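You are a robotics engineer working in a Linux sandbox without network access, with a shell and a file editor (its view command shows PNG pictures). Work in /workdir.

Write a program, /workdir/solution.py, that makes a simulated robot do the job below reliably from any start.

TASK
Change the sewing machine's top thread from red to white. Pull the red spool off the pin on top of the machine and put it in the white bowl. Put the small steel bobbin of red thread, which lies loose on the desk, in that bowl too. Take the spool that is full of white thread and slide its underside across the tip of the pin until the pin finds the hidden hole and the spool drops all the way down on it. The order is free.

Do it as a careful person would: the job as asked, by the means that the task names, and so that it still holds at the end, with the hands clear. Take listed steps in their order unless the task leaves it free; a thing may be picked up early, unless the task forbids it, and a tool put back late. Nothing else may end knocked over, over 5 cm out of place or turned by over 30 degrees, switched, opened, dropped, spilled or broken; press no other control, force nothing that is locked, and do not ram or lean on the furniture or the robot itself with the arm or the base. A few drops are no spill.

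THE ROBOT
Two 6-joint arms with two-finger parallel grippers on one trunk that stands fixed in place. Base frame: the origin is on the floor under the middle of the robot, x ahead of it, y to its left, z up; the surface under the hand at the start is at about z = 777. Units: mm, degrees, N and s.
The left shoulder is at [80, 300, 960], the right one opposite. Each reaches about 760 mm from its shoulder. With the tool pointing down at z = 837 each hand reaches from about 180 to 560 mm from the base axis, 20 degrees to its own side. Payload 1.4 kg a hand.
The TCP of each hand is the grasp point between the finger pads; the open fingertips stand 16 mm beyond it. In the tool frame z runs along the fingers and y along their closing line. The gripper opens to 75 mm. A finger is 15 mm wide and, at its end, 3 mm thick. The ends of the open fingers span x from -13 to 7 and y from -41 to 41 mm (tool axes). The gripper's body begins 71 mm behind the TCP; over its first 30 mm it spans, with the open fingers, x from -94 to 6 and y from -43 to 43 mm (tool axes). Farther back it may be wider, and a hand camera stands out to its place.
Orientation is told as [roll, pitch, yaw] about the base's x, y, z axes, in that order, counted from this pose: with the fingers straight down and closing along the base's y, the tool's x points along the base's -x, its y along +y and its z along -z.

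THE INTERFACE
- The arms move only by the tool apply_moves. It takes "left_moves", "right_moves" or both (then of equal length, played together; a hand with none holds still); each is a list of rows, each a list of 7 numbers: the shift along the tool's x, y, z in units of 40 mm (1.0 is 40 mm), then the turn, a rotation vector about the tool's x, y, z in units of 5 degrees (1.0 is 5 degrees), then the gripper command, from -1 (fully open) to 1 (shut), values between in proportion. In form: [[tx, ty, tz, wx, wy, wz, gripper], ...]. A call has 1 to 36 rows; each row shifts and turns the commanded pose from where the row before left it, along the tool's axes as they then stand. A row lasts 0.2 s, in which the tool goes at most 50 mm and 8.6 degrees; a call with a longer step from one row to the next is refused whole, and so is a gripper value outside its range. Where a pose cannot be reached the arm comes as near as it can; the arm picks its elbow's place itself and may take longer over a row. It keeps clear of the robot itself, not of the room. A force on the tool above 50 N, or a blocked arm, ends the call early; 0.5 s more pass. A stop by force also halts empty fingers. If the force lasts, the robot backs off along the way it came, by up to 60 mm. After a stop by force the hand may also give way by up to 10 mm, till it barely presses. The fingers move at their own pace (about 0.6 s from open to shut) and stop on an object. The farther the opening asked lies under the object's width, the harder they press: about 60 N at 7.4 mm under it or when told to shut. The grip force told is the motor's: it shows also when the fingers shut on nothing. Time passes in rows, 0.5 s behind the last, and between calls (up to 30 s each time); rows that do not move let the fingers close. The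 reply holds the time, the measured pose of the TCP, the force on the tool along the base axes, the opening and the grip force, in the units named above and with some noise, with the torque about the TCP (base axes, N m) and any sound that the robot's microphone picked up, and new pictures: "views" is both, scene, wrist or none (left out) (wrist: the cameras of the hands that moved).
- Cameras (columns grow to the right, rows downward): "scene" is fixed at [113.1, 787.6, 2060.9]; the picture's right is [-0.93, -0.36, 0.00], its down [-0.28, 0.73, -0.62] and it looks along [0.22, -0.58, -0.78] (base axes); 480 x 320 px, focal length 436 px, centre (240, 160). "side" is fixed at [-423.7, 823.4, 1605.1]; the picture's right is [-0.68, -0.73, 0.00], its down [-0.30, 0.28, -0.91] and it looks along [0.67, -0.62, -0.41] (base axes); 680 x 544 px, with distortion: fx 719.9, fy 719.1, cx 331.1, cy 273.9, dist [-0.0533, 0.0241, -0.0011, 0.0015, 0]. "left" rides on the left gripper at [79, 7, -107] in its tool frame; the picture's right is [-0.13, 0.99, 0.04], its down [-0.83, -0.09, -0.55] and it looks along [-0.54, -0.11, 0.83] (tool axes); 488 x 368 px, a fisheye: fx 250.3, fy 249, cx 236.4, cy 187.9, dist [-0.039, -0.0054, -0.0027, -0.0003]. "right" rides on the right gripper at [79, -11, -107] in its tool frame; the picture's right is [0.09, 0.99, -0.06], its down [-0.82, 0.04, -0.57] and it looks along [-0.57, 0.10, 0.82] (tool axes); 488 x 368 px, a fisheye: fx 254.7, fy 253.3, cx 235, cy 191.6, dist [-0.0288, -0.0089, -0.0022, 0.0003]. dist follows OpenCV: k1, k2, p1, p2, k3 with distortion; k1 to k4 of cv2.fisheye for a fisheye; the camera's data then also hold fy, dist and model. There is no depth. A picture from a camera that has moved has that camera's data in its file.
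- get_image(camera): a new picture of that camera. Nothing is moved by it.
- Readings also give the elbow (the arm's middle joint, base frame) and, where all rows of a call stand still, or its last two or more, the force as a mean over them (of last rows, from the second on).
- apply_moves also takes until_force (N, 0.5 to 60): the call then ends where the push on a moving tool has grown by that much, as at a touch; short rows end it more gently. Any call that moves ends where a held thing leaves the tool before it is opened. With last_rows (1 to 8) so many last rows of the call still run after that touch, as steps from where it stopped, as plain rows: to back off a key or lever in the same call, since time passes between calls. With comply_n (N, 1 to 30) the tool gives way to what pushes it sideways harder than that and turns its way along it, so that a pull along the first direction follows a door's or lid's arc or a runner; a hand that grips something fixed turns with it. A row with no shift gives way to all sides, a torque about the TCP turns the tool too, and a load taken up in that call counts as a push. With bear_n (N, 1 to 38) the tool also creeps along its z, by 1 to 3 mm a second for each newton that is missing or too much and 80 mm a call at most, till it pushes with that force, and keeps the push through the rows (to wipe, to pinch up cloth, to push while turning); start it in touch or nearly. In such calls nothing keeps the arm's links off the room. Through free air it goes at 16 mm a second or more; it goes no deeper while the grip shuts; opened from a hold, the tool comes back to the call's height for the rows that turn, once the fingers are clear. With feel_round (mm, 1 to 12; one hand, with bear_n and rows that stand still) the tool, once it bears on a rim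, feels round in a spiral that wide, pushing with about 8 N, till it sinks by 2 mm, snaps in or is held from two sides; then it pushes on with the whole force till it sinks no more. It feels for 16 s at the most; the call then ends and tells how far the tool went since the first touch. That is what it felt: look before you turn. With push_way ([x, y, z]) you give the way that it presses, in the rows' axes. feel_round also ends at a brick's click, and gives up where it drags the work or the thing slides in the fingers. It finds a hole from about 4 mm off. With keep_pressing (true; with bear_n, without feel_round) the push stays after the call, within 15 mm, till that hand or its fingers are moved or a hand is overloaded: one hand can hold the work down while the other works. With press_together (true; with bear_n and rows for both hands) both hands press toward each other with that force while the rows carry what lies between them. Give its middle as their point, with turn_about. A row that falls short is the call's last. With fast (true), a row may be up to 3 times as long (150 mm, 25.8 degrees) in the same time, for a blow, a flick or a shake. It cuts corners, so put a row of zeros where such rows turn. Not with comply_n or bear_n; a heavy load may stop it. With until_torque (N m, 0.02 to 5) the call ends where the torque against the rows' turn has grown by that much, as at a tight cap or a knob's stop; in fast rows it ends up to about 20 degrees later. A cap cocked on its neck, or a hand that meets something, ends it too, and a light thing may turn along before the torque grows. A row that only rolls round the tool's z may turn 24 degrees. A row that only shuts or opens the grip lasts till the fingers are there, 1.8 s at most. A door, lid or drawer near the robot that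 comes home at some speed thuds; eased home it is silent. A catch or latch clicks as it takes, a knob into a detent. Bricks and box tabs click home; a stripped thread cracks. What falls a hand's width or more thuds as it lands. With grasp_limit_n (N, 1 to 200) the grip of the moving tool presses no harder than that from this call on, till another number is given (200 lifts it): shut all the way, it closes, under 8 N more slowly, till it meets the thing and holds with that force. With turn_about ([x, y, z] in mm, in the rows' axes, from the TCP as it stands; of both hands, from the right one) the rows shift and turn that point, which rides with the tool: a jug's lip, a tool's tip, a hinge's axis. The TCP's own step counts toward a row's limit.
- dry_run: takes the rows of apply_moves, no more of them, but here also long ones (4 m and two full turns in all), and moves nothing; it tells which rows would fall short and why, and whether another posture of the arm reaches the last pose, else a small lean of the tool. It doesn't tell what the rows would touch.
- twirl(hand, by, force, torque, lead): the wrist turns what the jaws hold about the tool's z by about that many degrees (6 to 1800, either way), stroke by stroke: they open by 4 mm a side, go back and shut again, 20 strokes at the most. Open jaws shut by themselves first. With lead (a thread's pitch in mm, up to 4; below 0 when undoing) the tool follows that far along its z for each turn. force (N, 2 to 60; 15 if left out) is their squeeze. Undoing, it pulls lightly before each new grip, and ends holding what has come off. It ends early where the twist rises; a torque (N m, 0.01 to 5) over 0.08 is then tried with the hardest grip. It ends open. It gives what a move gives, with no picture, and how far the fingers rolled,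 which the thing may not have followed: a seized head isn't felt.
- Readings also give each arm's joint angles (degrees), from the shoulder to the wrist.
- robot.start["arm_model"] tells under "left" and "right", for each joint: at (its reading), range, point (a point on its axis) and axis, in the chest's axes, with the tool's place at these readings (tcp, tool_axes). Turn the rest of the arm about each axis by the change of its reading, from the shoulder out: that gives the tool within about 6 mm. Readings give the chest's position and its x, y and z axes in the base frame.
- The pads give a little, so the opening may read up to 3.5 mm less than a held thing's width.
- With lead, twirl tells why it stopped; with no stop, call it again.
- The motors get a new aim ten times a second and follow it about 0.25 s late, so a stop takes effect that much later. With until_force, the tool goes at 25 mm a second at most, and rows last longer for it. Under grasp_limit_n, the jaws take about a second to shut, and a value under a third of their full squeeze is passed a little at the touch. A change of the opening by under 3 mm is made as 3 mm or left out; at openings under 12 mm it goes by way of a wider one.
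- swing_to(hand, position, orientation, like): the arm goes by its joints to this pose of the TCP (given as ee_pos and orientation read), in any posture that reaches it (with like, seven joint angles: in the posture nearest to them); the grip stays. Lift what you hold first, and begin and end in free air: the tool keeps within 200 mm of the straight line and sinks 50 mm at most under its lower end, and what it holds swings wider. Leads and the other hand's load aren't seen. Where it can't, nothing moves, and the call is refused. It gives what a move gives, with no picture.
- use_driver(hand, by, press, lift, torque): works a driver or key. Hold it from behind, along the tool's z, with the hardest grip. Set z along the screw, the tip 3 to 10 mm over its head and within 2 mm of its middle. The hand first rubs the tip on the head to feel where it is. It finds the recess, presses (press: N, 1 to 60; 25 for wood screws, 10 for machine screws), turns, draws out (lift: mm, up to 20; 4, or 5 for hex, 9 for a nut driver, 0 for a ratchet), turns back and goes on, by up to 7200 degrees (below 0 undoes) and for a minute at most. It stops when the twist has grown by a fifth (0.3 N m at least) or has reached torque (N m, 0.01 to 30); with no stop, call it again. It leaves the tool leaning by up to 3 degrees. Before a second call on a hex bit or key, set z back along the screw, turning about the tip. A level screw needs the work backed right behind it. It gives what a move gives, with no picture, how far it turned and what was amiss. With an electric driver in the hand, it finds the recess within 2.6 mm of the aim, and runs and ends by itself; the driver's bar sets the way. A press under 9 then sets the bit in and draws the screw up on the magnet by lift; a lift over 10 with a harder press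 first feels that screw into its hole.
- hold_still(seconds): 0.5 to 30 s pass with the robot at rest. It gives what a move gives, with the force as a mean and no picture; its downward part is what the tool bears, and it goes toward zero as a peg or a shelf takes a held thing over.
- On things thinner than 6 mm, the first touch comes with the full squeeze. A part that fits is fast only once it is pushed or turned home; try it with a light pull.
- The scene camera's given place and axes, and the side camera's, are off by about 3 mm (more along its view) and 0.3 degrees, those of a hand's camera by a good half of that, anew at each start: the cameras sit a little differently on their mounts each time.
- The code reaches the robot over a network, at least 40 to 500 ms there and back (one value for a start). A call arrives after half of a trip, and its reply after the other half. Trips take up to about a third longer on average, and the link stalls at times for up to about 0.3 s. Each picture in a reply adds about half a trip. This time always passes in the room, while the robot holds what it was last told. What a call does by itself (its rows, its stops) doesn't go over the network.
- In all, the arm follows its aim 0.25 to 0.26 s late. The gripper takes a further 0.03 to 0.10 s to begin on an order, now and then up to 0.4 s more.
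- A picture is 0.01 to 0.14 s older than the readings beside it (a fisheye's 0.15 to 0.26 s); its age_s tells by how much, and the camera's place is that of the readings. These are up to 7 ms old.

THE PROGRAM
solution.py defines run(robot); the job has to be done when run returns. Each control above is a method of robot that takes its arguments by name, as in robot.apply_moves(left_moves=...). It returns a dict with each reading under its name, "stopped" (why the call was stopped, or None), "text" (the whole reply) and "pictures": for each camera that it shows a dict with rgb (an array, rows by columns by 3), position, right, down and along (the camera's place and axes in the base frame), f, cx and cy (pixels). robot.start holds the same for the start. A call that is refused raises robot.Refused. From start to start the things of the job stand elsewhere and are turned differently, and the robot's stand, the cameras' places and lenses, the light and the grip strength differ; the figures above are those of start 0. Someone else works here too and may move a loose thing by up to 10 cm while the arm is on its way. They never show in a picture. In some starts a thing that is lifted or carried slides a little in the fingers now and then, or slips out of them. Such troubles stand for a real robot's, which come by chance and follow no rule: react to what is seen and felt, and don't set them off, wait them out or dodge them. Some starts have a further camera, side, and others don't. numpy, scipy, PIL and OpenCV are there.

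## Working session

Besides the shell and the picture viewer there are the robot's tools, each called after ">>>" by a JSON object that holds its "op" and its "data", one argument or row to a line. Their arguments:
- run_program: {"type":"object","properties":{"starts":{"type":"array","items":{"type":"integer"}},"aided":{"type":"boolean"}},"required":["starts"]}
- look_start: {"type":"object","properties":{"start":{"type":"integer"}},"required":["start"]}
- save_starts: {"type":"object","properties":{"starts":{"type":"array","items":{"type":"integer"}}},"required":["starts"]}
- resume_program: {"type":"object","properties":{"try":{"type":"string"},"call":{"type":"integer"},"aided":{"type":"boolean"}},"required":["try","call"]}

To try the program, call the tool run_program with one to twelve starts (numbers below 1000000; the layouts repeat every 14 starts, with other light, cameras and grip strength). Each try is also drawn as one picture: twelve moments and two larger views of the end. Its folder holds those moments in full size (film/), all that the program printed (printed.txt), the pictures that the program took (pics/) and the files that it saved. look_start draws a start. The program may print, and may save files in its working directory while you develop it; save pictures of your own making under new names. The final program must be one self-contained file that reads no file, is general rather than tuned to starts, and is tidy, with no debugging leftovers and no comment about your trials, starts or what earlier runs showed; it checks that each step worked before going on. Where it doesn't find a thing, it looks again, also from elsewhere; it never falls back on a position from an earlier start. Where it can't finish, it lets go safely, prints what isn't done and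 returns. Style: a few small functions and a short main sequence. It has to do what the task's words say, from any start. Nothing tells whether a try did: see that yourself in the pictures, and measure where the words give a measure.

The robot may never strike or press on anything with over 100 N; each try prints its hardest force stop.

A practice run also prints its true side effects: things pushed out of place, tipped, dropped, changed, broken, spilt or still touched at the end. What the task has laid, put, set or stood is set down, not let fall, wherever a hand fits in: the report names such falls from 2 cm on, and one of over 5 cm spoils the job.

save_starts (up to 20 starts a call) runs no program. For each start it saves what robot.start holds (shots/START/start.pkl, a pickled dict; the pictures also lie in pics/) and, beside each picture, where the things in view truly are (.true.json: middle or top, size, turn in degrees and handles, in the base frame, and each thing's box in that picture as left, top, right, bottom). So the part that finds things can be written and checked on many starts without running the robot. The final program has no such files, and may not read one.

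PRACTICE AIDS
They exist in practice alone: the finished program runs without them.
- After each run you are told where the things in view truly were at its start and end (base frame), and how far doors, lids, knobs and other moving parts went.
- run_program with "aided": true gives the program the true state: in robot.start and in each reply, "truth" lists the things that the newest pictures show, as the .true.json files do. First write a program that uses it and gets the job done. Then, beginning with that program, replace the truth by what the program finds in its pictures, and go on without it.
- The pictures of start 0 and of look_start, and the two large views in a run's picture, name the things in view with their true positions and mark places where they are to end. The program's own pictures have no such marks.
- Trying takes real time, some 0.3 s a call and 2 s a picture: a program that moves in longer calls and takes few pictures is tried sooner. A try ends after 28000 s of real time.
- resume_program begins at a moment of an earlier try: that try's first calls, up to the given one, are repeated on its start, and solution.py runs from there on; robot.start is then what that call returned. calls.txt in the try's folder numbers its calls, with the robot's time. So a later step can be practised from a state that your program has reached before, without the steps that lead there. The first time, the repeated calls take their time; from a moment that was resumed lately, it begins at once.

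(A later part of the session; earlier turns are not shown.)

```bash
cd /workdir && cat src/c_job.py
```

```text
# ---------------------------------------------------------------- the workplace

HOVER = 62
HEADINGS = turn(Z, np.arange(0, 360, 10))
BOWL_SPOTS = np.array([  # from the bowl's foot: ahead, aside and up, and the spot's worth
    (16, 0, 10, 1), (0, 16, 10, 1), (0, -16, 10, 1), (-16, 0, 10, 1),
    (-10, 0, 22, 0.3), (-28, 0, 32, 0.1), (-34, 0, 42, 0.05), (-42, 0, 48, 0.02)])
BOWL_FLOOR = 8
SEEN = 0.47


class Workplace:
    """What is known of the room: the pose of a spool seated on the pin, the scale, and the things' places."""

    def __init__(self, robot):
        self.robot, self.hands = robot, [Hand(robot, "left"), Hand(robot, "right")]
        self.seat, self.scale, self.places = np.eye(4), 1, {}

    @property
    def frame(self):
        return self.seat @ rise(-SEAT_HEIGHT * self.scale)

    def at(self, points):
        return placed(self.frame, self.scale * np.asarray(points))

    def ground(self, points):
        """The points, let down onto the desk or the machine's body."""
        points = placed(inv(self.frame), points) / self.scale
        tops = [high[2] * (points[:, 2] > high[2]) * np.all((low < points)[:, :2] & (points < high)[:, :2], 1)
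                for low, high in MACHINE_BOXES[:3]]
        return self.at(np.c_[points[:, :2], np.max(tops, 0)])

    def note(self, thing, mark, place):
        if mark > SEEN:
            self.places[thing] = place

    def holder(self, thing):
        return next((hand for hand in self.hands if hand.load is thing), None)

    def on_pin(self, thing):
        return self.places.get(thing) is self.seat

    def in_bowl(self, points):
        bowl = origin(self.places[BOWL]) if BOWL in self.places else np.inf
        return norm((points - bowl)[..., :2], axis=-1) < 0.8 * self.scale * BOWL.radius

    def room_at(self, points, without):
        """How far each point is to the side of the nearest thing."""
        gaps = [norm((points - origin(self.places[thing]))[:, :2], axis=1) - self.scale * max(thing.radius, thing.half)
                for thing in self.places.keys() - without]
        return np.min(gaps, 0, initial=1000)

    def obstacles(self, without):
        boxes = [*(MACHINE_BOXES * self.scale), [(-2000, -2000, -500), (2000, 2000, 0)]]
        for thing in self.places.keys() - {without}:
            place = inv(self.frame) @ self.places[thing]
            if thing is BOWL:
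                boxes += [(rim * (1, 1, 0), rim) for rim in placed(place, self.scale * disc(BOWL.radius, BOWL.half)[1::2])]
            else:
                size = self.scale * extent(thing, place[:3, 2])
                boxes.append((origin(place) - size, origin(place) + size + FINGERTIP * Z))
        return np.array(boxes)

    def ease(self, hand, postures, without=None, load=-20):
        """How many mm each posture is from the arm's limits and from touching anything."""
        rows = postures.reshape(-1, 6)
        slack, forearm = arm_of(rows - hand.error)
        near, spheres = slack > -30, np.vstack([hand.spheres, (0, 0, 0, load)])
        centres = np.concatenate([placed(pose_of(rows[near]), spheres[:, :3]), forearm[near]], 1)
        radii = np.r_[spheres[:, 3], np.full(forearm.shape[1], FOREARM_RADIUS)]
        room = box_distance(placed(inv(self.frame) @ hand.root, centres), self.obstacles(without))
        room = np.minimum(room, box_distance(centres, PLATFORM)) - radii
        slack[near] = np.minimum(slack[near], room.min(1))
        return slack.reshape(postures.shape[:-1])

    def merit(self, hand, poses, without=None, lift=HOVER, ample=25):
        """From 0 to 1: how comfortably the hand reaches each pose and rises from it."""
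        postures = hand.posture_at(poses)
        ease = self.ease(hand, postures, without)
        above = hand.posture_at(hand.lifted(poses[ease > 0], lift))
        ease[ease > 0] = np.minimum(ease[ease > 0], self.ease(hand, above, without))
        return ramp(ease, 0, ample) * np.exp(-abs(postures[..., 4:]).sum(-1) / 400)

    def park(self, hands):
        for hand in hands:
            if norm((hand.posture() - hand.rest) * POSTURE_MM) > 80:
                hand.fly(self.way(hand, hand.rest))

    def travel(self, hand, goal):
        """Take the hand to a posture along a clear way; the other hand goes to rest first."""
        self.park(set(self.hands) - {hand})
        hand.fly(self.way(hand, goal))

    def way(self, hand, goal):
        """Postures that lead to the goal: in and up from the start, across, then out and down."""
        start = hand.posture()

        def corners(detours):
            ways = np.tile([start, 0.8 * start + 0.2 * goal, 0.2 * start + 0.8 * goal, goal], (len(detours), 1, 1))
            ways[:, 1:3, :4] += detours.reshape(-1, 2, 4)
            return ways

        def clearance(ways):
            postures = np.linspace(ways[:, :-1], ways[:, 1:], 8, axis=2)
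            return self.ease(hand, postures, load=LOAD_RADIUS)

        def score(detours):
            ways = corners(detours)
            lengths = norm(np.diff(ways, axis=1) * POSTURE_MM, axis=-1)
            tight = np.maximum(45 - clearance(ways), 0) / 15
            return -np.sum(lengths * (1 + np.mean(tight ** 4, -1)), 1)

        best = corners(maximise(score, 0, [15, 150, 250, 25] * 2, 100, 8)[1][None])
        room = clearance(best).ravel()
        if room.min() < min(0, room[0] - 3, room[-1] - 3):
            raise Trouble(f"no clear way for the {hand.side} arm")
        return best[0, 1:]


def extent(thing, axis):
    """How far a thing reaches from its centre, in directions that have these cosines with its axis."""
    return thing.half * abs(axis) + thing.radius * np.sqrt(np.maximum(1 - axis ** 2, 0))


def bearing(vector):
    return np.degrees(np.arctan2(vector[1], vector[0]))


def pick_best(merits, *stacks):
    """The highest merit, and the pose that belongs to it from each stack."""
    index = np.unravel_index(merits.argmax(), merits.shape)
    return merits[index], *(np.broadcast_to(poses, merits.shape + (4, 4))[index] for poses in stacks)


# ---------------------------------------------------------------- looking

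def viewpoint(work, hand, point, distance, upward, heading, pitch):
    """Merit and pose for a look at the point, as near to the wished one as there is room."""
    changes = grid(np.geomspace(0.7, 2.5, 14), range(-60, 61, 10), range(-40, 41, 8))
    sight = placed(hand.mount, np.outer(distance * changes[:, 0], unit(np.array([0, -upward, 1]))))
    facing = turn(Z, bearing(point - origin(hand.root)) + heading + changes[:, 1]) @ turn(Y, 180 - pitch - changes[:, 2])
    poses = shift(point) @ facing @ shift(-sight)
    cost = 3 * abs(np.log(changes[:, 0])) + abs(changes[:, 1:]).sum(1) / 60
    from_above = origin(poses @ hand.mount)[:, 2] > point[2] - 15
    return pick_best(work.merit(hand, poses, lift=0, ample=50) ** 2 * np.exp(-cost) * from_above, poses)


def look_at(work, hands, point, *wish):
    """A view of the point, by the hand that gets to the best viewpoint."""
    merit, pose, hand = best_of((*viewpoint(work, hand, point, *wish), hand) for hand in hands)
    if merit > 0:
        work.travel(hand, hand.posture_at(pose))
    return hand.view()


def see_on_pin(work, view, thing, spread, any_edge=0.3):
    """Likeness and pose of a thing near the seat; the pose's y points away from the camera."""
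    guess = shift(origin(work.seat)) @ turn(Z, bearing(origin(work.seat - view.pose)) - 90)
    return fit(view, thing, work.scale, guess, [spread, spread, spread, 0, 8], 2000 + int(5 * spread ** 2), any_edge)


def calibrate(work, hand, guess, doubt):
    """Learn the hand's errors and the scale from views of the red spool; tells whether that has worked."""
    def misfit(unknowns):
        error, spool, (scale, blur) = np.r_[0, 0, 0, unknowns[:3]], unknowns[3:6], unknowns[6:]
        told, seen, across = (np.array(column) for column in zip(*sightings))
        cameras = inv(hand.told_root @ pose_of(told + error) @ hand.mount)
        expected = placed(cameras, spool[None])[:, 0]
        return np.r_[np.ravel(unit(expected) - unit(seen)) / 0.004,
                     (norm(expected, axis=1) * (1 / norm(seen, axis=1) + blur / 4000) - scale) / 0.012,
                     np.sum(cameras[:, :3, 2] * across, 1) / 0.02,
                     (spool[2] - scale * (DESK_HEIGHT + SEAT_HEIGHT)) / 8,
                     (unknowns - usual) / (3, 3, 3, doubt, doubt, doubt, doubt ** 2 / 1e5, 0.3)]

    sightings = []
    usual = unknowns = np.r_[0, 0, 0, guess, work.scale, 0.3]
    hand.root, hand.error[3:] = shift(origin(work.seat) - guess) @ hand.told_root, 0
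    for wish in [(350, 0.3, 0, 50), (240, 0.1, 30, 45), (240, 0.55, -30, 70), (150, 0.1, -20, 55),
                 (150, 0.55, 20, 80), (150, 0.3, 0, 40), (350, 0.1, 0, 55)]:
        view = look_at(work, [hand], origin(work.seat), *wish)
        mark, pose = see_on_pin(work, view, RED_SPOOL, 12 + 70 / 3 ** len(sightings))
        if mark > SEEN:
            pose = inv(view.pose) @ pose
            sightings.append((hand.told_posture(), origin(pose) / work.scale, pose[:3, 0]))
            unknowns = least_squares(misfit, unknowns, loss="soft_l1", x_scale="jac").x
            hand.error[3:], work.scale = unknowns[:3], unknowns[6]
            hand.root = shift(origin(work.seat) - unknowns[3:6]) @ hand.told_root
        elif not sightings:
            break
    return len(sightings) >= 4


def resting(work, thing, feet, headings, tilts):
    """Poses of a thing that rests on these points, tilted toward these headings."""
    heights = work.scale * extent(thing, np.cos(np.radians(tilts)))
    return shift(feet) @ turn(Z, headings) @ rise(heights) @ turn(Y, tilts)


def see_on_desk(work, view, thing, around, radius, trust=0):
    """Mark and pose of a thing that stands or lies near a point; right at the point it gets trust on top."""
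    def look(tilt, headings):
        def poses(steps):
            return resting(work, thing, steps[..., :3], steps[..., 3], tilt)

        def score(steps):
            expected = ramp(-norm((steps[:, :3] - around)[:, :2], axis=1), -50, -5)
            return likeness(view, thing, work.scale, poses(steps)) + trust * expected

        wood = view.colours(origin(resting(work, thing, feet, 0, tilt)), WOOD)
        likely = np.vstack([feet[0], feet[wood < 1]])
        mark, step = scan(score, np.vstack([np.insert(likely, 3, heading, 1) for heading in headings]), [8, 8, 8, 15])
        return mark, poses(step)

    steps = np.arange(-radius, radius + 1, 3)
    feet = work.ground(around + grid(steps, steps, [100]))
    if thing is not BOWL:
        feet[work.in_bowl(feet), 2] += work.scale * BOWL_FLOOR
    ways = [(0, [0])] if thing is BOWL else [(0, [0]), (90, range(0, 180, 20))]
    return best_of(look(*way) for way in ways)


def survey(work, things):
    """Look along the desk, from one side after another, till the places of these things are known."""
    for wish in [(260, 0.25, 0, 0), (300, 0.25, 25, 25), (200, 0.3, -25, 10)]:
        if missing := [thing for thing in things if thing not in work.places]:
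            spots = work.at(grid([-170], [-300, -90, 120, 330], [0]))
            views = [look_at(work, work.hands, spot, *wish) for spot in spots]
        for thing in missing:
            work.note(thing, *best_of(see_on_desk(work, view, thing, spot, 170) for view, spot in zip(views, spots)))


def in_sight(work, view, thing):
    """Whether the picture takes in the thing's whole rim, and that of the bowl from above."""
    rim = placed(work.places[thing], work.scale * disc(thing.radius, thing.half))
    return view.shows(rim) and (thing is not BOWL or origin(view.pose)[2] > rim[0, 2] + 35)


def look_again(work, view, thing):
    """Note where a loose thing is now; tells whether it has stayed where it was."""
    before = work.places.pop(thing)
    mark, place = see_on_desk(work, view, thing, origin(before), 129, trust=0.18)
    if mark < SEEN:
        raise Trouble(f"the {thing.name} is no longer there")
    work.places[thing] = place
    return norm(origin(place - before)) < 4 + thing.radius / 7 and abs(place[:3, 2] @ before[:3, 2]) > 0.98


# ---------------------------------------------------------------- handling

def holds(work, thing):
    """The ways to hold a thing: tool poses in its axes, at growing angles to its axis."""
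    up = 0.6 * work.scale * max(thing.half - thing.radius, 0)
    back = FINGERTIP + 3 - work.scale * min(thing.half, thing.radius)
    return rise(up) @ turn(Y, 180 - np.arange(0, 121, 5)) @ rise(-back)


def grips(work, hand, thing, places, worth):
    """Merits of the level grips on a thing by place, side and hold, and the thing's pose for each side."""
    sides = places[:, None] @ np.concatenate([HEADINGS, turn(Y, 180) @ HEADINGS])
    sides = sides[:, abs(sides[0, :, 2, 1]) < 0.1, None]
    poses = sides @ holds(work, thing)
    merits = np.zeros(poses.shape[:3])
    merits[..., worth > 0] = work.merit(hand, poses[:, :, worth > 0], thing)
    return merits * worth * (0.8 - 0.2 * poses[..., 2, 2]), sides


def worth_of_holds(work, thing, goals):
    """For each hand, how well each way to hold the thing serves to bring it to one of the goals."""
    poses, worth = goals[0][:, None] @ holds(work, thing), goals[1][:, None]
    return {hand: np.max(work.merit(hand, poses, thing) * worth, 0, initial=0) for hand in work.hands}


def nearness(hand, poses):
    """A factor that favours poses right under the hand, so that a plan is kept once it is begun."""
    change = (hand.posture_at(poses) - hand.posture()) * POSTURE_MM * (1, 1, 0, 1, 1, 1)
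    return 1 + np.exp(-norm(change, axis=-1) / 60)


def best_grip(work, thing, worths):
    """The best plan to take a thing: its merit, the thing's pose, the hold and the hand."""
    def plan(hand):
        merits, sides = grips(work, hand, thing, work.places[thing][None], worths[hand])
        return *pick_best(merits * nearness(hand, sides @ holds(work, thing)), sides, holds(work, thing)), hand

    return best_of(map(plan, worths))


def best_goal(work, hand, goals):
    """The best plan to bring the hand's load to one of the goals, in the same form."""
    places, worth = goals
    merits = work.merit(hand, places @ hand.hold) * worth * nearness(hand, places @ hand.hold)
    return *pick_best(merits, places), hand.hold, hand


def goals_on_pin(seat):
    return seat @ HEADINGS, np.ones(len(HEADINGS))


def goals_in_bowl(work, thing):
    """Poses in the bowl, best flat on its floor and apart from what lies there."""
    bowl = work.places[BOWL] @ rise(-work.scale * BOWL.half)
    bearings = [bearing(origin(bowl - hand.root)) for hand in work.hands]
    spot, heading, tilt = grid(range(len(BOWL_SPOTS)), np.add.outer(bearings, [-25, 0, 25]), range(-75, 91, 5)).T
    spots = BOWL_SPOTS[spot.astype(int)]
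    poses = resting(work, thing, origin(shift(origin(bowl)) @ turn(Z, heading) @ shift(work.scale * spots[:, :3])), heading, tilt)
    flat = min(thing.half, thing.radius) / extent(thing, poses[:, 2, 2])
    return poses, spots[:, 3] * flat * ramp(work.room_at(origin(poses), {BOWL, thing}), -15, 30)


def goals_on_desk(work, thing, tilts):
    """Poses that put a thing on a free part of the desk."""
    tilt, x, y, heading = grid(tilts, range(-235, -139, 30), range(-200, 401, 50), range(0, 360, 15)).T
    feet = work.at(np.c_[x, y, 0 * x])
    return resting(work, thing, feet, heading, tilt), np.ones(len(feet)) * ramp(work.room_at(feet, {thing}), 40, 70)


def goals_for_new_grip(work, thing, goals):
    """Poses that lay a thing on the desk, from where a hand can take it on to the goals."""
    lying, worth = goals_on_desk(work, thing, [90])
    worth *= np.max([grips(work, hand, thing, lying, onward)[0].max((1, 2))
                     for hand, onward in worth_of_holds(work, thing, goals).items()], 0)
    tilts = np.array([90, 75, 60])
    worth = np.outer((tilts / 90) ** 2, worth).ravel()
    return goals_on_desk(work, thing, tilts)[0][worth > 0], worth[worth > 0]


def close_in(work, plan, watched=None):
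    """Bring a hand down toward the planned place, planning anew whenever the watched thing has moved."""
    heights = [HOVER, HOVER / 2]
    for _ in range(8):
        merit, place, hold, hand = plan()
        if merit <= 0:
            work.places.pop(watched, None)
            raise Trouble("no hand reaches there")
        if not heights:
            return place, hold, hand
        if heights[0] == HOVER:
            work.travel(hand, hand.posture_at(hand.lifted(place @ hold, HOVER)))
        hand.reach(hand.lifted(place @ hold, heights.pop(0)), within=4)
        if watched and in_sight(work, view := hand.view(), watched) and not look_again(work, view, watched):
            heights = [HOVER, HOVER / 2]
    raise Trouble(f"the {watched.name} does not stay in place")


def is_holding(work, hand):
    return hand.load is not None and abs(hand.read("finger_gap") + 2 - 2 * work.scale * hand.load.radius) < 7


def check_load(work, hand):
    if not is_holding(work, hand):
        raise Trouble(f"the {hand.load.name} is not in the {hand.side} hand")


def see_hold(work, hand):
    """See how the hand's load sits in the fingers."""
    check_load(work, hand)
    spread = [10, 4, 0.8 * hand.load.half, 4, 15]
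    _, pose = fit(hand.view(), hand.load, work.scale, hand.pose() @ inv(hand.hold), spread, 4000, 9)
    hand.hold = inv(pose) @ hand.pose()


def pick(work, thing, goals):
    """Take the thing in a way that serves for the goals; returns the hand that has it."""
    worths = worth_of_holds(work, thing, goals)
    place, hold, hand = close_in(work, lambda: best_grip(work, thing, worths), None if work.on_pin(thing) else thing)
    hand.reach(place @ hold, within=1.5)
    del work.places[thing]
    hand.load, hand.hold = thing, hold
    hand.grip(0)
    check_load(work, hand)
    hand.move(hand.lifted(place @ hold, HOVER), within=3)
    see_hold(work, hand)
    return hand


def let_go(hand):
    hand.grip(hand.read("finger_gap") + 16)
    hand.load = None
    hand.move(hand.lifted(hand.pose(), HOVER), within=6)
    hand.grip(OPEN)


def set_down(work, hand, find_goals, watched=None):
    """Set the hand's load down at the best of the goals."""
    place, hold, _ = close_in(work, lambda: best_goal(work, hand, find_goals()), watched)
    hand.move(place @ hold, corrections=1)
    work.places[hand.load] = place
    let_go(hand)


def fetch(work, thing, goals):
    """A hand that holds the thing fit for the goals; where no grip serves, it is first laid down for a new one."""
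    def merit(goals):
        return best_grip(work, thing, worth_of_holds(work, thing, goals))[0]

    for _ in range(3):
        hand = work.holder(thing)
        if hand is None:
            direct = merit(goals)
            detour = direct < 0.2 and merit(between := goals_for_new_grip(work, thing, goals)) > direct
            hand = pick(work, thing, between if detour else goals)
        if best_goal(work, hand, goals)[0] > 0.2 * max(map(max, worth_of_holds(work, thing, goals).values())):
            return hand
        between = goals_for_new_grip(work, thing, goals)
        set_down(work, hand, lambda: between)
    raise Trouble(f"no good grip on the {thing.name}")


def put_in_bowl(work, thing):
    """Lay the thing in the bowl, and see that it lies there."""
    if BOWL not in work.places:
        raise Trouble("the bowl is not to be found")
    hand = fetch(work, thing, goals_in_bowl(work, thing))
    set_down(work, hand, lambda: goals_in_bowl(work, thing), BOWL)
    view = look_at(work, [hand], origin(work.places[BOWL]), 240, 0.42, 0, 8)
    look_again(work, view, BOWL)
    work.places[thing] = work.places[BOWL]
    look_again(work, view, thing)


def underside(work, hand):
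    return origin(hand.pose() @ inv(hand.hold) @ rise(-work.scale * hand.load.half))


def hold_over(work, hand, tip, height):
    """The hand's best pose with the underside of its spool so far above the pin's tip."""
    seat = tip @ rise(work.scale * (hand.load.half - PIN_LENGTH))
    _, place, hold, _ = best_goal(work, hand, goals_on_pin(seat))
    return hand.lifted(place @ hold, work.scale * PIN_LENGTH + height)


def line_up(work, hand, tip, short):
    """Hold the spool just above the pin's tip, so many mm short of it along the arm; returns the tip as seen."""
    see_hold(work, hand)
    outward, aside, _ = hand.arm_axes()
    hand.move(shift(-short * outward - 5 * aside) @ hold_over(work, hand, tip, 7))
    for enough in np.linspace(0.7, 2, 8):
        tip = see_on_pin(work, hand.view(), PIN, 7)[1] @ rise(work.scale * PIN.half)
        miss = hand.arm_axes()[1] @ (origin(tip) - underside(work, hand))
        if abs(miss) < enough:
            break
        hand.sway(0.8 * miss)
    return tip


def slide_across(work, hand, tip):
    """Slide the spool outward, bearing lightly on the tip; tells whether the pin has gone into the hole."""
    hand.follow(hand.posture() - (0, 0, 22, 0, 0, 0), pace=1.2)
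    for _ in range(20):
        ahead, _, height = hand.arm_axes() @ (underside(work, hand) - origin(tip))
        if height < -6:
            hand.move(rise(-20 - height) @ hand.pose(), within=8, corrections=1)
            return max(hand.sway(way) for way in (12, -24, 12)) < 13
        if ahead > 9:
            break
        hand.nudge((0, 1.2, -1.2, 0, 0, 0), pace=1)
    return False


def put_on_pin(work, thing):
    """Slide the spool across the pin's tip until it sinks, and let it down."""
    if work.on_pin(RED_SPOOL):
        raise Trouble("the red spool is still on the pin")
    hand, tip = fetch(work, thing, goals_on_pin(work.seat)), work.frame @ rise(work.scale * (PIN_FOOT + PIN_LENGTH))
    work.travel(hand, hand.posture_at(hold_over(work, hand, tip, 30)))
    for short in (6, 11, 2):
        hand.move(shift(-12 * hand.arm_axes()[1]) @ hold_over(work, hand, tip, 20), within=4)
        if slide_across(work, hand, line_up(work, hand, tip, short)):
            found = shift((underside(work, hand) - origin(tip)) * (1, 1, 0))
            hand.move(found @ hold_over(work, hand, tip, -38), within=6, corrections=1)
            let_go(hand)
            return check_pin(work, thing)
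        hand.move(hand.lifted(hand.pose(), origin(tip)[2] + 15 - underside(work, hand)[2]), within=4)
    raise Trouble("the pin has not found the hole")


def check_pin(work, thing):
    """Look whether the spool sits on the pin, or has fallen near it."""
    view = look_at(work, work.hands, origin(work.seat), 150, 0.3, 30, 50)
    if see_on_pin(work, view, thing, 6, 9)[0] > 0.25:
        work.places[thing] = work.seat
    else:
        work.note(thing, *see_on_desk(work, view, thing, origin(work.seat), 170))


# ---------------------------------------------------------------- the job

def get_bearings(work):
    """Find the machine, and keep the hands that reach its pin and are calibrated on it."""
    cameras = sorted(work.robot.start["pictures"].keys() - {"left", "right"})
    fixed, carried = [View(work.robot.start["pictures"][name]) for name in cameras], []
    for sweep in (0, 30, -30):
        for hand in work.hands:
            hand.follow([hand.posture() + (0, -100, 40, 0, 0, 0), hand.rest + (sweep, 0, 0, 0, 0, 0)])
        fixed += [View(work.robot.get_image(camera=name)["pictures"][name]) for name in cameras]
        carried += [hand.view() for hand in work.hands]
        frame, work.scale = find_machine(fixed, carried)
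        work.places[RED_SPOOL] = work.seat = frame @ rise(work.scale * SEAT_HEIGHT)
        near, far = sorted(work.hands, key=lambda hand: norm(origin(work.seat - hand.told_root)))
        if calibrate(work, near, origin(work.seat), doubt=50):
            spool = origin(work.seat - near.root + near.told_root)
            if norm(spool - origin(far.told_root)) > 790 or not calibrate(work, far, spool, doubt=10):
                work.park([far])
                work.hands.remove(far)
            return
    raise Trouble("no machine with a red spool is to be seen")


def is_home(work, thing):
    if thing is WHITE_SPOOL:
        return work.on_pin(thing)
    return thing in work.places and work.in_bowl(origin(work.places[thing]))


def locate(work, thing):
    """Look for the thing unless its place is known; tells whether it is known then."""
    if thing not in work.places and not work.holder(thing):
        if thing is not BOBBIN and not work.on_pin(RED_SPOOL):
            check_pin(work, thing)
        survey(work, [thing])
    return thing in work.places or work.holder(thing)


def recover(work):
    """After trouble: open the empty hands, and raise those that are down at something."""
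    for hand in work.hands:
        if not is_holding(work, hand):
            hand.load = None
            hand.grip(OPEN)
        if work.ease(hand, hand.posture(), load=LOAD_RADIUS + 20) < -5:
            hand.move(hand.lifted(hand.pose(), HOVER), corrections=0)


def put_aside(work, thing):
    if hand := work.holder(thing):
        set_down(work, hand, lambda: goals_on_desk(work, thing, [0, 90]))


def persist(work, step, thing):
    """Repeat a step till the thing is seen where it belongs; if that fails, lay it on the desk."""
    troubled = False
    for step in [step] * 6 + [put_aside] * 2:
        try:
            if troubled:
                recover(work)
            survey(work, [BOWL])
            if not locate(work, thing) or is_home(work, thing):
                return
            step(work, thing)
            troubled = False
        except Trouble as trouble:
            print(f"Trouble with the {thing.name}: {trouble}")
            troubled = True


def run(robot):
    work = Workplace(robot)
    try:
        get_bearings(work)
        survey(work, [BOWL, BOBBIN, WHITE_SPOOL])
        persist(work, put_in_bowl, BOBBIN)
        persist(work, put_in_bowl, RED_SPOOL)
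        persist(work, put_on_pin, WHITE_SPOOL)
        work.park(work.hands)
    except (Trouble, robot.Refused) as trouble:
        print(f"Stopped: {trouble}")
    for thing, home in [(BOBBIN, "in the bowl"), (RED_SPOOL, "in the bowl"), (WHITE_SPOOL, "on the pin")]:
        if not is_home(work, thing):
            print(f"Not done: the {thing.name} is not seen {home}.")
```

```bash
cd /workdir && cat dev/show.sh && cat dev/harness.py && cut -c1-170 runs/023_start32/log.txt | grep -v STATE | head -120
```

```text
#!/bin/sh
# show.sh START [grep pattern to drop]
d=$(ls -d /workdir/runs/*_start$1 | tail -1); echo $d
awk '/calibrate /{c=1} /calibrated/{c=0} /calibrated/{s=1} /put_|fetch/{s=0} !(c&&/fit/) && !(s&&/desk/&&/ 0\.[0-4]. /)' $d/log.txt | grep -v '^ *File\|^      \|^    [a-zA-Z_~]\|^$' | grep -v "${2:-zzzz}" | sed 's/  */ /g' | cut -c1-${3:-190}
"""Wraps dev/main.py with logging (log.txt), and saves each view (v_NNN.pkl) with overlays (o_NNN.png)."""
import sys,pickle,time,traceback,functools
import numpy as np, cv2
import main as M
np.set_printoptions(precision=1,suppress=True,linewidth=220)
S=dict(n=0,calls=0,depth=0,truth={},clock=0,work=None)
def log(*a):
    with open('log.txt','a') as f: print(f"{S['clock']:5.0f}",' '*S['depth'],*a,file=f)
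class Proxy:
    def __init__(s,r): s._r=r
    def __getattr__(s,k):
        v=getattr(s._r,k)
        if k not in ('apply_moves','get_image','hold_still'): return v
        def f(**a):
            r=v(**a); S['calls']+=1; S['clock']=r.get('clock',S['clock'])
            for t in r.get('truth') or []: S['truth'][t['name']]=t
            if k=='apply_moves':
                extra=[l for l in r['text'].split('\n') if l and not l.startswith(('left_','right_','chest','clock','left joints','right joints','stops so far'))]
                if extra or r['stopped']: log('!!',' | '.join(extra))
            return r
        return f
def pose_text(p): return f"{p[:3,3]} tilt {np.degrees(np.arccos(np.clip(abs(p[2,2]),0,1))):.0f} hd {np.degrees(np.arctan2(-p[0,1],p[1,1])):.0f}"
def overlay(view,thing,scale,pose,mark):
    if not hasattr(view,'n'): return
    if not hasattr(view,'im'): view.im=np.ascontiguousarray(view.picture['rgb'][...,::-1])
    c=pose[:3,3]; a=pose[:3,2]; e=view.pose[:3,3]-c; a=a if a@e>0 else -a; y=M.unit(np.cross(a,e)); F=scale*np.stack([np.cross(y,a),y,a])
    for p in view.project(c+M.outline(thing.radius,thing.half)@F)[::2]: cv2.circle(view.im,(int(p[0]),int(p[1])),1,(0,255,0),-1)
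    cv2.putText(view.im,f'{thing.name[:3]} {mark:.2f}',(int(p[0]),int(p[1])+14),0,.45,(255,0,0)); cv2.imwrite(f'o_{view.n:03d}.png',view.im)
def wrap(owner,name,after=None,before=None):
    if not hasattr(owner,name): return
    f=getattr(owner,name)
    @functools.wraps(f)
    def g(*a,**k):
        if before: before(*a,**k); S['depth']+=1
        try: r=f(*a,**k)
        except M.Trouble as e:
            if not hasattr(e,'told'): log('TROUBLE',name,e); e.told=1
            raise
        finally:
            if before: S['depth']-=1
        if after: after(r,*a,**k)
        return r
    setattr(owner,name,g)
def on_view(v,hand):
    S['n']+=1; v.n=S['n']; w=S['work']; S['view']=v
    pickle.dump(dict(picture=v.picture,pose=v.pose,tool=hand.pose(),side=hand.side,told=hand.posture()-hand.error,gap=hand.read('finger_gap'),truth=dict(S['truth']),seat=w.seat,scale=w.scale),open(f'v_{v.n:03d}.pkl','wb'))
    cv2.imwrite(f'o_{v.n:03d}.png',v.picture['rgb'][...,::-1])
def on_fit(r,view,thing,scale,guess,*a,**k):
    overlay(view,thing,scale,r[1],r[0]); d=np.linalg.inv(guess)@r[1]
    log(f'fit v{view.n} {thing.name} {r[0]:.2f} off {d[:3,3]} turn {np.degrees(np.arctan2(d[0,2],d[2,2])):.1f} dist {np.linalg.norm((r[1]-view.pose)[:3,3]):.0f}')
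    pickle.dump(('fit',view.n,thing.name,scale,guess,a,r),open('calls.pkl','ab'))
def on_desk(r,work,view,thing,around,radius,*a,**k):
    overlay(view,thing,work.scale,r[1],r[0]); log(f'desk v{view.n} {thing.name} {r[0]:.2f} {pose_text(r[1])} off {(r[1][:3,3]-around)[:2]} dz {r[1][2,3]-work.frame[2,3]-work.scale*M.extent(thing,r[1][2,2]):.1f}')
    pickle.dump(('desk',view.n,thing.name,work.scale,around,radius,r),open('calls.pkl','ab'))
def on_move(r,hand,target,*a,**k): log(f'move {hand.side[0]} {pose_text(target)} err {(hand.pose()-target)[:3,3]} F {hand.read("ft_force")} gap {hand.read("finger_gap")}')
def on_play(r,hand,rows,**k):
    with open('trace.txt','a') as f: print(S['calls'],f"{S['clock']:.0f}",hand.side[0],len(rows),'aim',hand.aim,'lag',hand.aim-hand.told_posture(),'tcp',hand.arm_axes()@M.origin(M.pose_of(hand.aim)-M.pose_of(hand.told_posture())),'F',hand.arm_axes()@hand.read('ft_force'),file=f)
def on_machine(r,views,more):
    views=views+more
    pickle.dump([v.picture for v in views],open('machine.pkl','wb'))
    t=S['truth'].get('red thread spool'); p=S['truth'].get('spool pin'); seat=(r[0]@M.rise(r[1]*M.SEAT_HEIGHT))
    log('machine',pose_text(seat),f'scale {r[1]:.3f}','true',t and t['centre'],p and p['yaw'])
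TH={t.name:t for t in (M.RED_SPOOL,M.WHITE_SPOOL,M.BOBBIN,M.BOWL)}
def save(w,tag):
    st=dict(seat=w.seat,scale=w.scale,places={t.name:(None if p is w.seat else p) for t,p in w.places.items()},
      hands=[{k:(v.name if isinstance(v,M.Thing) else v) for k,v in vars(h).items() if k not in('robot','reply')} for h in w.hands])
    pickle.dump(st,open(f"state_{S['calls']}.pkl",'wb')); log('STATE',tag,S['calls'])
def restore(robot,path):
    st=pickle.load(open(path,'rb')); w=M.Workplace.__new__(M.Workplace); w.robot=robot; w.seat,w.scale=st['seat'],st['scale']; S['work']=w
    w.places={TH[k]:(w.seat if p is None else p) for k,p in st['places'].items()}; w.hands=[]
    for d in st['hands']:
        h=M.Hand.__new__(M.Hand); vars(h).update(d); h.load=TH.get(h.load); h.robot=robot; h.reply=robot.start; w.hands.append(h)
    return w
def before_slide(w,h,tip,*a):
    S['trace']=[]; S['tip']=tip; t=S['truth']; log('slide from',h.arm_axes()@(M.underside(w,h)-tip[:3,3]),'true centre',t and h.arm_axes()@np.subtract(t['white thread spool']['centre'],t['spool pin']['top']),t and t['white thread spool'].get('tilt'),'posture',h.posture())
def on_nudge(r,h,*a,**k):
    if 'trace' in S: S['trace'].append('%.0f,%.0f,%.0f'%tuple(h.arm_axes()@(M.underside(S['work'],h)-S['tip'][:3,3])))
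def after_slide(r,w,h,*a): log('slid',r,' '.join(S.pop('trace')).replace('-0','0'),h.read('ft_force'))
def install():
    wrap(M,'slide_across',after_slide,before_slide); wrap(M.Hand,'nudge',on_nudge); wrap(M,'line_up',None,lambda w,*a:save(w,'line_up'))
    wrap(M.Hand,'sway',lambda r,h,w:'trace' in S or log(f'sway {w:.1f} went {r:.1f}'))
    wrap(M.Workplace,'__init__',lambda r,w,*a:S.update(work=w))
    wrap(M.Hand,'view',on_view); wrap(M,'fit',on_fit); wrap(M,'see_on_desk',on_desk); wrap(M.Hand,'move',on_move); wrap(M.Hand,'play',on_play); wrap(M,'find_machine',on_machine)
    wrap(M.Hand,'grip',lambda r,h,o,*a,**k:log('grip',h.side[0],o,'gap',h.read('finger_gap'),h.read('finger_force')))
    wrap(M,'calibrate',lambda r,w,h,*a,**k:log('calibrated',h.side,h.error[3:],'spool',(w.seat-h.root+h.told_root)[:3,3],f'scale {w.scale:.3f}'),lambda w,h,*a,**k:log('calibrate',h.side))
    for n in ('pick','fetch','put_in_bowl','put_on_pin','let_go','lay_down','recover','slide_on','attempt'):
        wrap(M,n,None,lambda *a,n=n,**k:log(n,*[x.name for x in a if isinstance(x,M.Thing)]))
    wrap(M,'best_goal',lambda r,*a,**k:log(f'goal {r[0]:.2f} {pose_text(r[1]@r[2])}')); wrap(M,'best_grip',lambda r,*a,**k:log(f'grip? {r[0]:.2f} {r[3].side[0]} {pose_text(r[1]@r[2])}'))
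def inject():
    """Dev only: let each thing go once near the top of its first lift, to exercise the recovery."""
    import os
    if not os.path.exists('/workdir/dev/INJECT'): return
    todo=set(open('/workdir/dev/INJECT').read().strip().split(',')); move=M.Hand.move
    def g(h,target,*a,**k):
        if h.load and h.load.name in todo:
            todo.discard(h.load.name); h.follow(h.posture_at(M.rise(-4)@target),pace=8); log('INJECT drop')
            h.opening=45; h.play(np.zeros((2,6))); h.follow(h.posture_at(target),pace=8); h.opening=0; h.play(np.zeros((2,6))); raise M.Trouble('injected')
        return move(h,target,*a,**k)
    M.Hand.move=g
def run(robot):
    inject(); install(); t=time.process_time()
    for x in robot.start.get('truth') or []: S['truth'][x['name']]=x
    try: M.run(Proxy(robot))
    except Exception: log(traceback.format_exc()); print(traceback.format_exc()[-80:])
    log(f'end cpu {time.process_time()-t:.0f}')
    8  machine [ 550.9 -557.9 1127.1] tilt 0 hd -47 scale 1.062 true [546.0, -567.0, 1135.0] -47.0
    8  calibrate right
   33   fit v3 red spool 0.65 off [16.  27.4 19.3] turn -0.8 dist 356
   36   fit v4 red spool 0.65 off [-8.6 -1.5  0.1] turn -0.5 dist 249
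   42   fit v5 red spool 0.63 off [ 0.8 11.9 -4.7] turn 0.9 dist 262
   46   fit v6 red spool 0.62 off [ 3.6  9.9 -1. ] turn 0.0 dist 202
   51   fit v7 red spool 0.65 off [-3.3  7.7  1. ] turn -1.0 dist 182
   54   fit v8 red spool 0.65 off [0.2 8.3 0.9] turn -1.0 dist 202
   57   fit v9 red spool 0.63 off [-3.   7.4 -3.2] turn -0.4 dist 335
   57  calibrated right [ 1.7 -1.1 -0.3] spool [ 544.  -562.4 1139.6] scale 1.065
   72  desk v10 bowl 0.45 [ 238.2 -705.1  819.2] tilt 0 hd 2 off [ 44.6 -61.9] dz 1.5
   72  desk v11 bowl 0.30 [ 519.3 -605.7  904.5] tilt 0 hd -15 off [ 162. -115.] dz 86.8
   72  desk v12 bowl 0.38 [ 681.8 -353.8  897.2] tilt 0 hd -8 off [160.8 -15.6] dz 79.5
   72  desk v13 bowl 0.36 [ 722.3 -132.8  816.8] tilt 0 hd -15 off [37.5 53. ] dz -0.9
   72  desk v10 bobbin 0.62 [ 365.9 -553.9  793.8] tilt 0 hd 9 off [172.4  89.3] dz -8.0
   72  desk v11 bobbin 0.53 [ 369.9 -552.3  793.8] tilt 0 hd 10 off [ 12.7 -61.6] dz -8.0
   72  desk v12 bobbin 0.40 [ 614.8 -280.5  798.7] tilt 90 hd 54 off [93.8 57.7] dz -7.8
   72  desk v13 bobbin 0.42 [ 837.8 -168.5  796.6] tilt 0 hd -0 off [153.   17.3] dz -5.3
   72  desk v10 white spool 0.33 [ 287.2 -764.6  810.3] tilt 90 hd 47 off [  93.7 -121.4] dz 0.3
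   72  desk v11 white spool 0.38 [ 500.9 -623.7  805. ] tilt 90 hd 112 off [ 143.6 -133. ] dz -5.0
   72  desk v12 white spool 0.60 [ 557.8 -303.2  823.5] tilt 0 hd 4 off [36.7 35.1] dz 1.1
   72  desk v13 white spool 0.58 [ 565.1 -297.8  821.7] tilt 0 hd 2 off [-119.7 -112.1] dz -0.7
  102  desk v14 bowl 0.61 [ 235.8 -703.7  820.3] tilt 0 hd 15 off [ 42.3 -60.5] dz 2.5
  102  desk v15 bowl 0.31 [ 461.3 -497.8  825.5] tilt 0 hd -15 off [104.   -7.1] dz 7.8
  102  desk v16 bowl 0.31 [ 620.  -265.9  822.9] tilt 0 hd 13 off [99.  72.3] dz 5.2
  102  desk v17 bowl 0.40 [ 743.8 -143.1  817.6] tilt 0 hd 10 off [59.  42.7] dz -0.1
  102  put_in_bowl bobbin
  102   fetch bobbin
  102    grip? 0.63 r [ 361.8 -550.4  805.5] tilt 25 hd -41
  102    pick bobbin
  102     grip? 0.63 r [ 361.8 -550.4  805.5] tilt 25 hd -41
  112     move r [ 361.8 -550.4  867.5] tilt 25 hd -41 err [-2.3  4.3  0.5] F [-7.3  6.2  1.5] gap 52.0
  112     desk v18 bobbin 0.80 [ 367.2 -554.2  797.6] tilt 0 hd -15 off [ 1.3 -0.3] dz -4.3
  112     grip? 1.08 r [ 362.7 -549.7  808.7] tilt 30 hd -45
  115     move r [ 362.7 -549.7  839.7] tilt 30 hd -45 err [ 0.4 -1.1  2.1] F [0.1 0.2 0.9] gap 52.0
  115     desk v19 bobbin 0.80 [ 369.4 -553.5  796.7] tilt 0 hd -2 off [2.2 0.7] dz -5.1
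  115     grip? 1.30 r [ 364.7 -549.2  807.8] tilt 30 hd -42
  118     move r [ 364.7 -549.2  807.8] tilt 30 hd -42 err [-0.3 -0.8  1.5] F [-1.8  1.4  4.1] gap 52.0
  120     grip r 0 gap 20.8 54.0
  123     INJECT drop
  126     TROUBLE move injected
  126  recover
  128   grip r 52 gap 52.2 0.0
  144  desk v20 bobbin 0.48 [ 358.5 -545.   798.5] tilt 90 hd 122 off [165.   98.2] dz -8.0
  144  desk v21 bobbin 0.49 [ 522.2 -667.7  795.3] tilt 0 hd -15 off [ 164.9 -176.9] dz -6.6
  144  desk v22 bobbin 0.44 [ 615.4 -281.5  798.8] tilt 90 hd 51 off [94.3 56.7] dz -7.8
  144  desk v23 bobbin 0.45 [738.8 -69.8 796.8] tilt 0 hd 15 off [ 54. 116.] dz -5.0
  144  put_in_bowl bobbin
  144   fetch bobbin
  144    grip? 0.00 r [ 522.2 -667.7  808.1] tilt 0 hd -15
  144    grip? 0.00 r [ 522.2 -667.7  808.1] tilt 0 hd -15
  144    pick bobbin
  144     grip? 0.00 r [ 522.2 -667.7  808.1] tilt 0 hd -15
  144     TROUBLE pick no hand reaches there
  144  recover
  144   grip r 52 gap 52.2 0.2
  173  desk v24 bobbin 0.49 [ 358.3 -545.7  798.5] tilt 90 hd 122 off [164.8  97.5] dz -8.0
  173  desk v25 bobbin 0.49 [ 519.9 -665.7  796.5] tilt 0 hd -3 off [ 162.6 -175. ] dz -5.3
  173  desk v26 bobbin 0.43 [ 615.6 -282.1  799. ] tilt 90 hd 48 off [94.5 56.2] dz -7.5
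  173  desk v27 bobbin 0.41 [ 834.8 -169.   797. ] tilt 0 hd 2 off [150.   16.8] dz -4.8
  173  put_in_bowl bobbin
  173   fetch bobbin
  173    grip? 0.00 r [ 519.9 -665.7  809.3] tilt 0 hd -3
  173    grip? 0.00 r [ 519.9 -665.7  809.3] tilt 0 hd -3
  173    pick bobbin
  173     grip? 0.00 r [ 519.9 -665.7  809.3] tilt 0 hd -3
  173     TROUBLE pick no hand reaches there
  173  recover
  173   grip r 52 gap 52.2 0.0
  202  desk v28 bobbin 0.48 [ 358.5 -546.1  798.5] tilt 90 hd 121 off [165.   97.1] dz -8.0
  202  desk v29 bobbin 0.49 [ 519.8 -665.3  796.9] tilt 0 hd 3 off [ 162.5 -174.6] dz -5.0
  202  desk v30 bobbin 0.42 [ 616.9 -281.7  798.7] tilt 90 hd 48 off [95.9 56.6] dz -7.9
  202  desk v31 bobbin 0.41 [ 834.7 -168.   796.3] tilt 0 hd -5 off [149.9  17.8] dz -5.5
  202  put_in_bowl bobbin
  202   fetch bobbin
  202    grip? 0.02 r [ 510.8 -669.2  805.1] tilt 50 hd 23
  202    grip? 0.01 r [ 510.8 -669.2  805.1] tilt 50 hd 23
  202    pick bobbin
  202     grip? 0.02 r [ 510.8 -669.2  805.1] tilt 50 hd 23
  202     TROUBLE pick no clear way for the right arm
  202  recover
  202   grip r 52 gap 52.2 0.1
  202  put_in_bowl bobbin
  202   fetch bobbin
  202    grip? 0.02 r [ 510.8 -669.2  805.1] tilt 50 hd 23
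  202    grip? 0.01 r [ 510.8 -669.2  805.1] tilt 50 hd 23
  202    pick bobbin
  202     grip? 0.02 r [ 510.8 -669.2  805.1] tilt 50 hd 23
  230     move r [ 509.3 -669.9  868.4] tilt 54 hd 23 err [-1.   0.6 -1.2] F [-7.1 11.1 -1.1] gap 52.2
  230     desk v32 bobbin 0.42 [ 531.2 -670.   813.8] tilt 90 hd 12 off [11.5 -4.7] dz 7.3
  230     TROUBLE pick the bobbin is no longer there
  230  recover
  230   grip r 52 gap 52.2 0.1
  234   move r [ 505.5 -670.4  931.1] tilt 61 hd 23 err [ -1.9   9.5 -44.9] F [ 9.9 -9.7 -5.4] gap 52.3
  250  desk v33 bobbin 0.49 [ 358.4 -546.6  798.5] tilt 90 hd 121 off [164.9  96.6] dz -8.0
  250  desk v34 bobbin 0.38 [ 520.  -639.9  798.5] tilt 90 hd 106 off [ 162.8 -149.2] dz -8.0
  250  desk v35 bobbin 0.43 [ 613.4 -282.5  798.7] tilt 90 hd 48 off [92.4 55.7] dz -7.8
  250  desk v36 bobbin 0.45 [732.3 -75.5 797. ] tilt 0 hd -14 off [ 47.5 110.3] dz -4.8
  250  put_in_bowl bobbin
  250   fetch bobbin
  250    grip? 0.41 r [ 355.1 -541.1  809.6] tilt 30 hd -59
  250    pick bobbin
  250     grip? 0.41 r [ 355.1 -541.1  809.6] tilt 30 hd -59
  264     move r [ 355.1 -541.1  871.6] tilt 30 hd -59 err [0.1 1.4 0.4] F [-1.3  1.7  0.3] gap 52.2
  264     desk v37 bobbin 0.59 [ 356.4 -543.6  805.8] tilt 90 hd 128 off [-2.  3.] dz -0.7
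  264     grip? 0.80 r [ 352.5 -538.5  816.9] tilt 30 hd -52
  268     move r [ 352.5 -538.5  878.9] tilt 30 hd -52 err [ 0.  -0.3 -0.8] F [-0.7  1.3  1.3] gap 52.2
  268     desk v38 bobbin 0.58 [ 359.2 -546.1  801.9] tilt 90 hd 129 off [ 2.8 -2.4] dz -4.6
  268     grip? 0.92 r [ 355.2 -541.1  813. ] tilt 30 hd -51
  272     move r [ 355.2 -541.1  844. ] tilt 30 hd -51 err [ 0.4  0.1 -0.8] F [ 1.1 -0.1  2. ] gap 52.2
  272     desk v39 bobbin 0.58 [ 358.3 -544.9  803.2] tilt 90 hd 130 off [-1.   1.1] dz -3.3
  272     grip? 1.01 r [ 354.1 -540.1  814.3] tilt 30 hd -50
  275     move r [ 354.1 -540.1  814.3] tilt 30 hd -50 err [-0.2 -0.4 -0.4] F [0.  0.1 1.9] gap 52.2
  277     grip r 0 gap 20.6 53.5
  280     move r [ 354.1 -540.1  876.3] tilt 30 hd -50 err [ 0.1 -0.1  1.2] F [ 4.3 -2.4 -0.7] gap 20.6
  280     fit v40 bobbin 0.51 off [-1.2  0.4 -2.2] turn -1.6 dist 139
  280    goal 0.57 [ 240.5 -715.9  829.7] tilt 28 hd -68
  280   goal 0.57 [ 240.5 -715.9  829.7] tilt 28 hd -68
  286   move r [ 240.5 -715.9  891.7] tilt 28 hd -68 err [0.4 1.8 1.5] F [-2.2  4.9 -1. ] gap 20.6
  286   goal 1.07 [ 240.5 -715.9  829.7] tilt 28 hd -68
```

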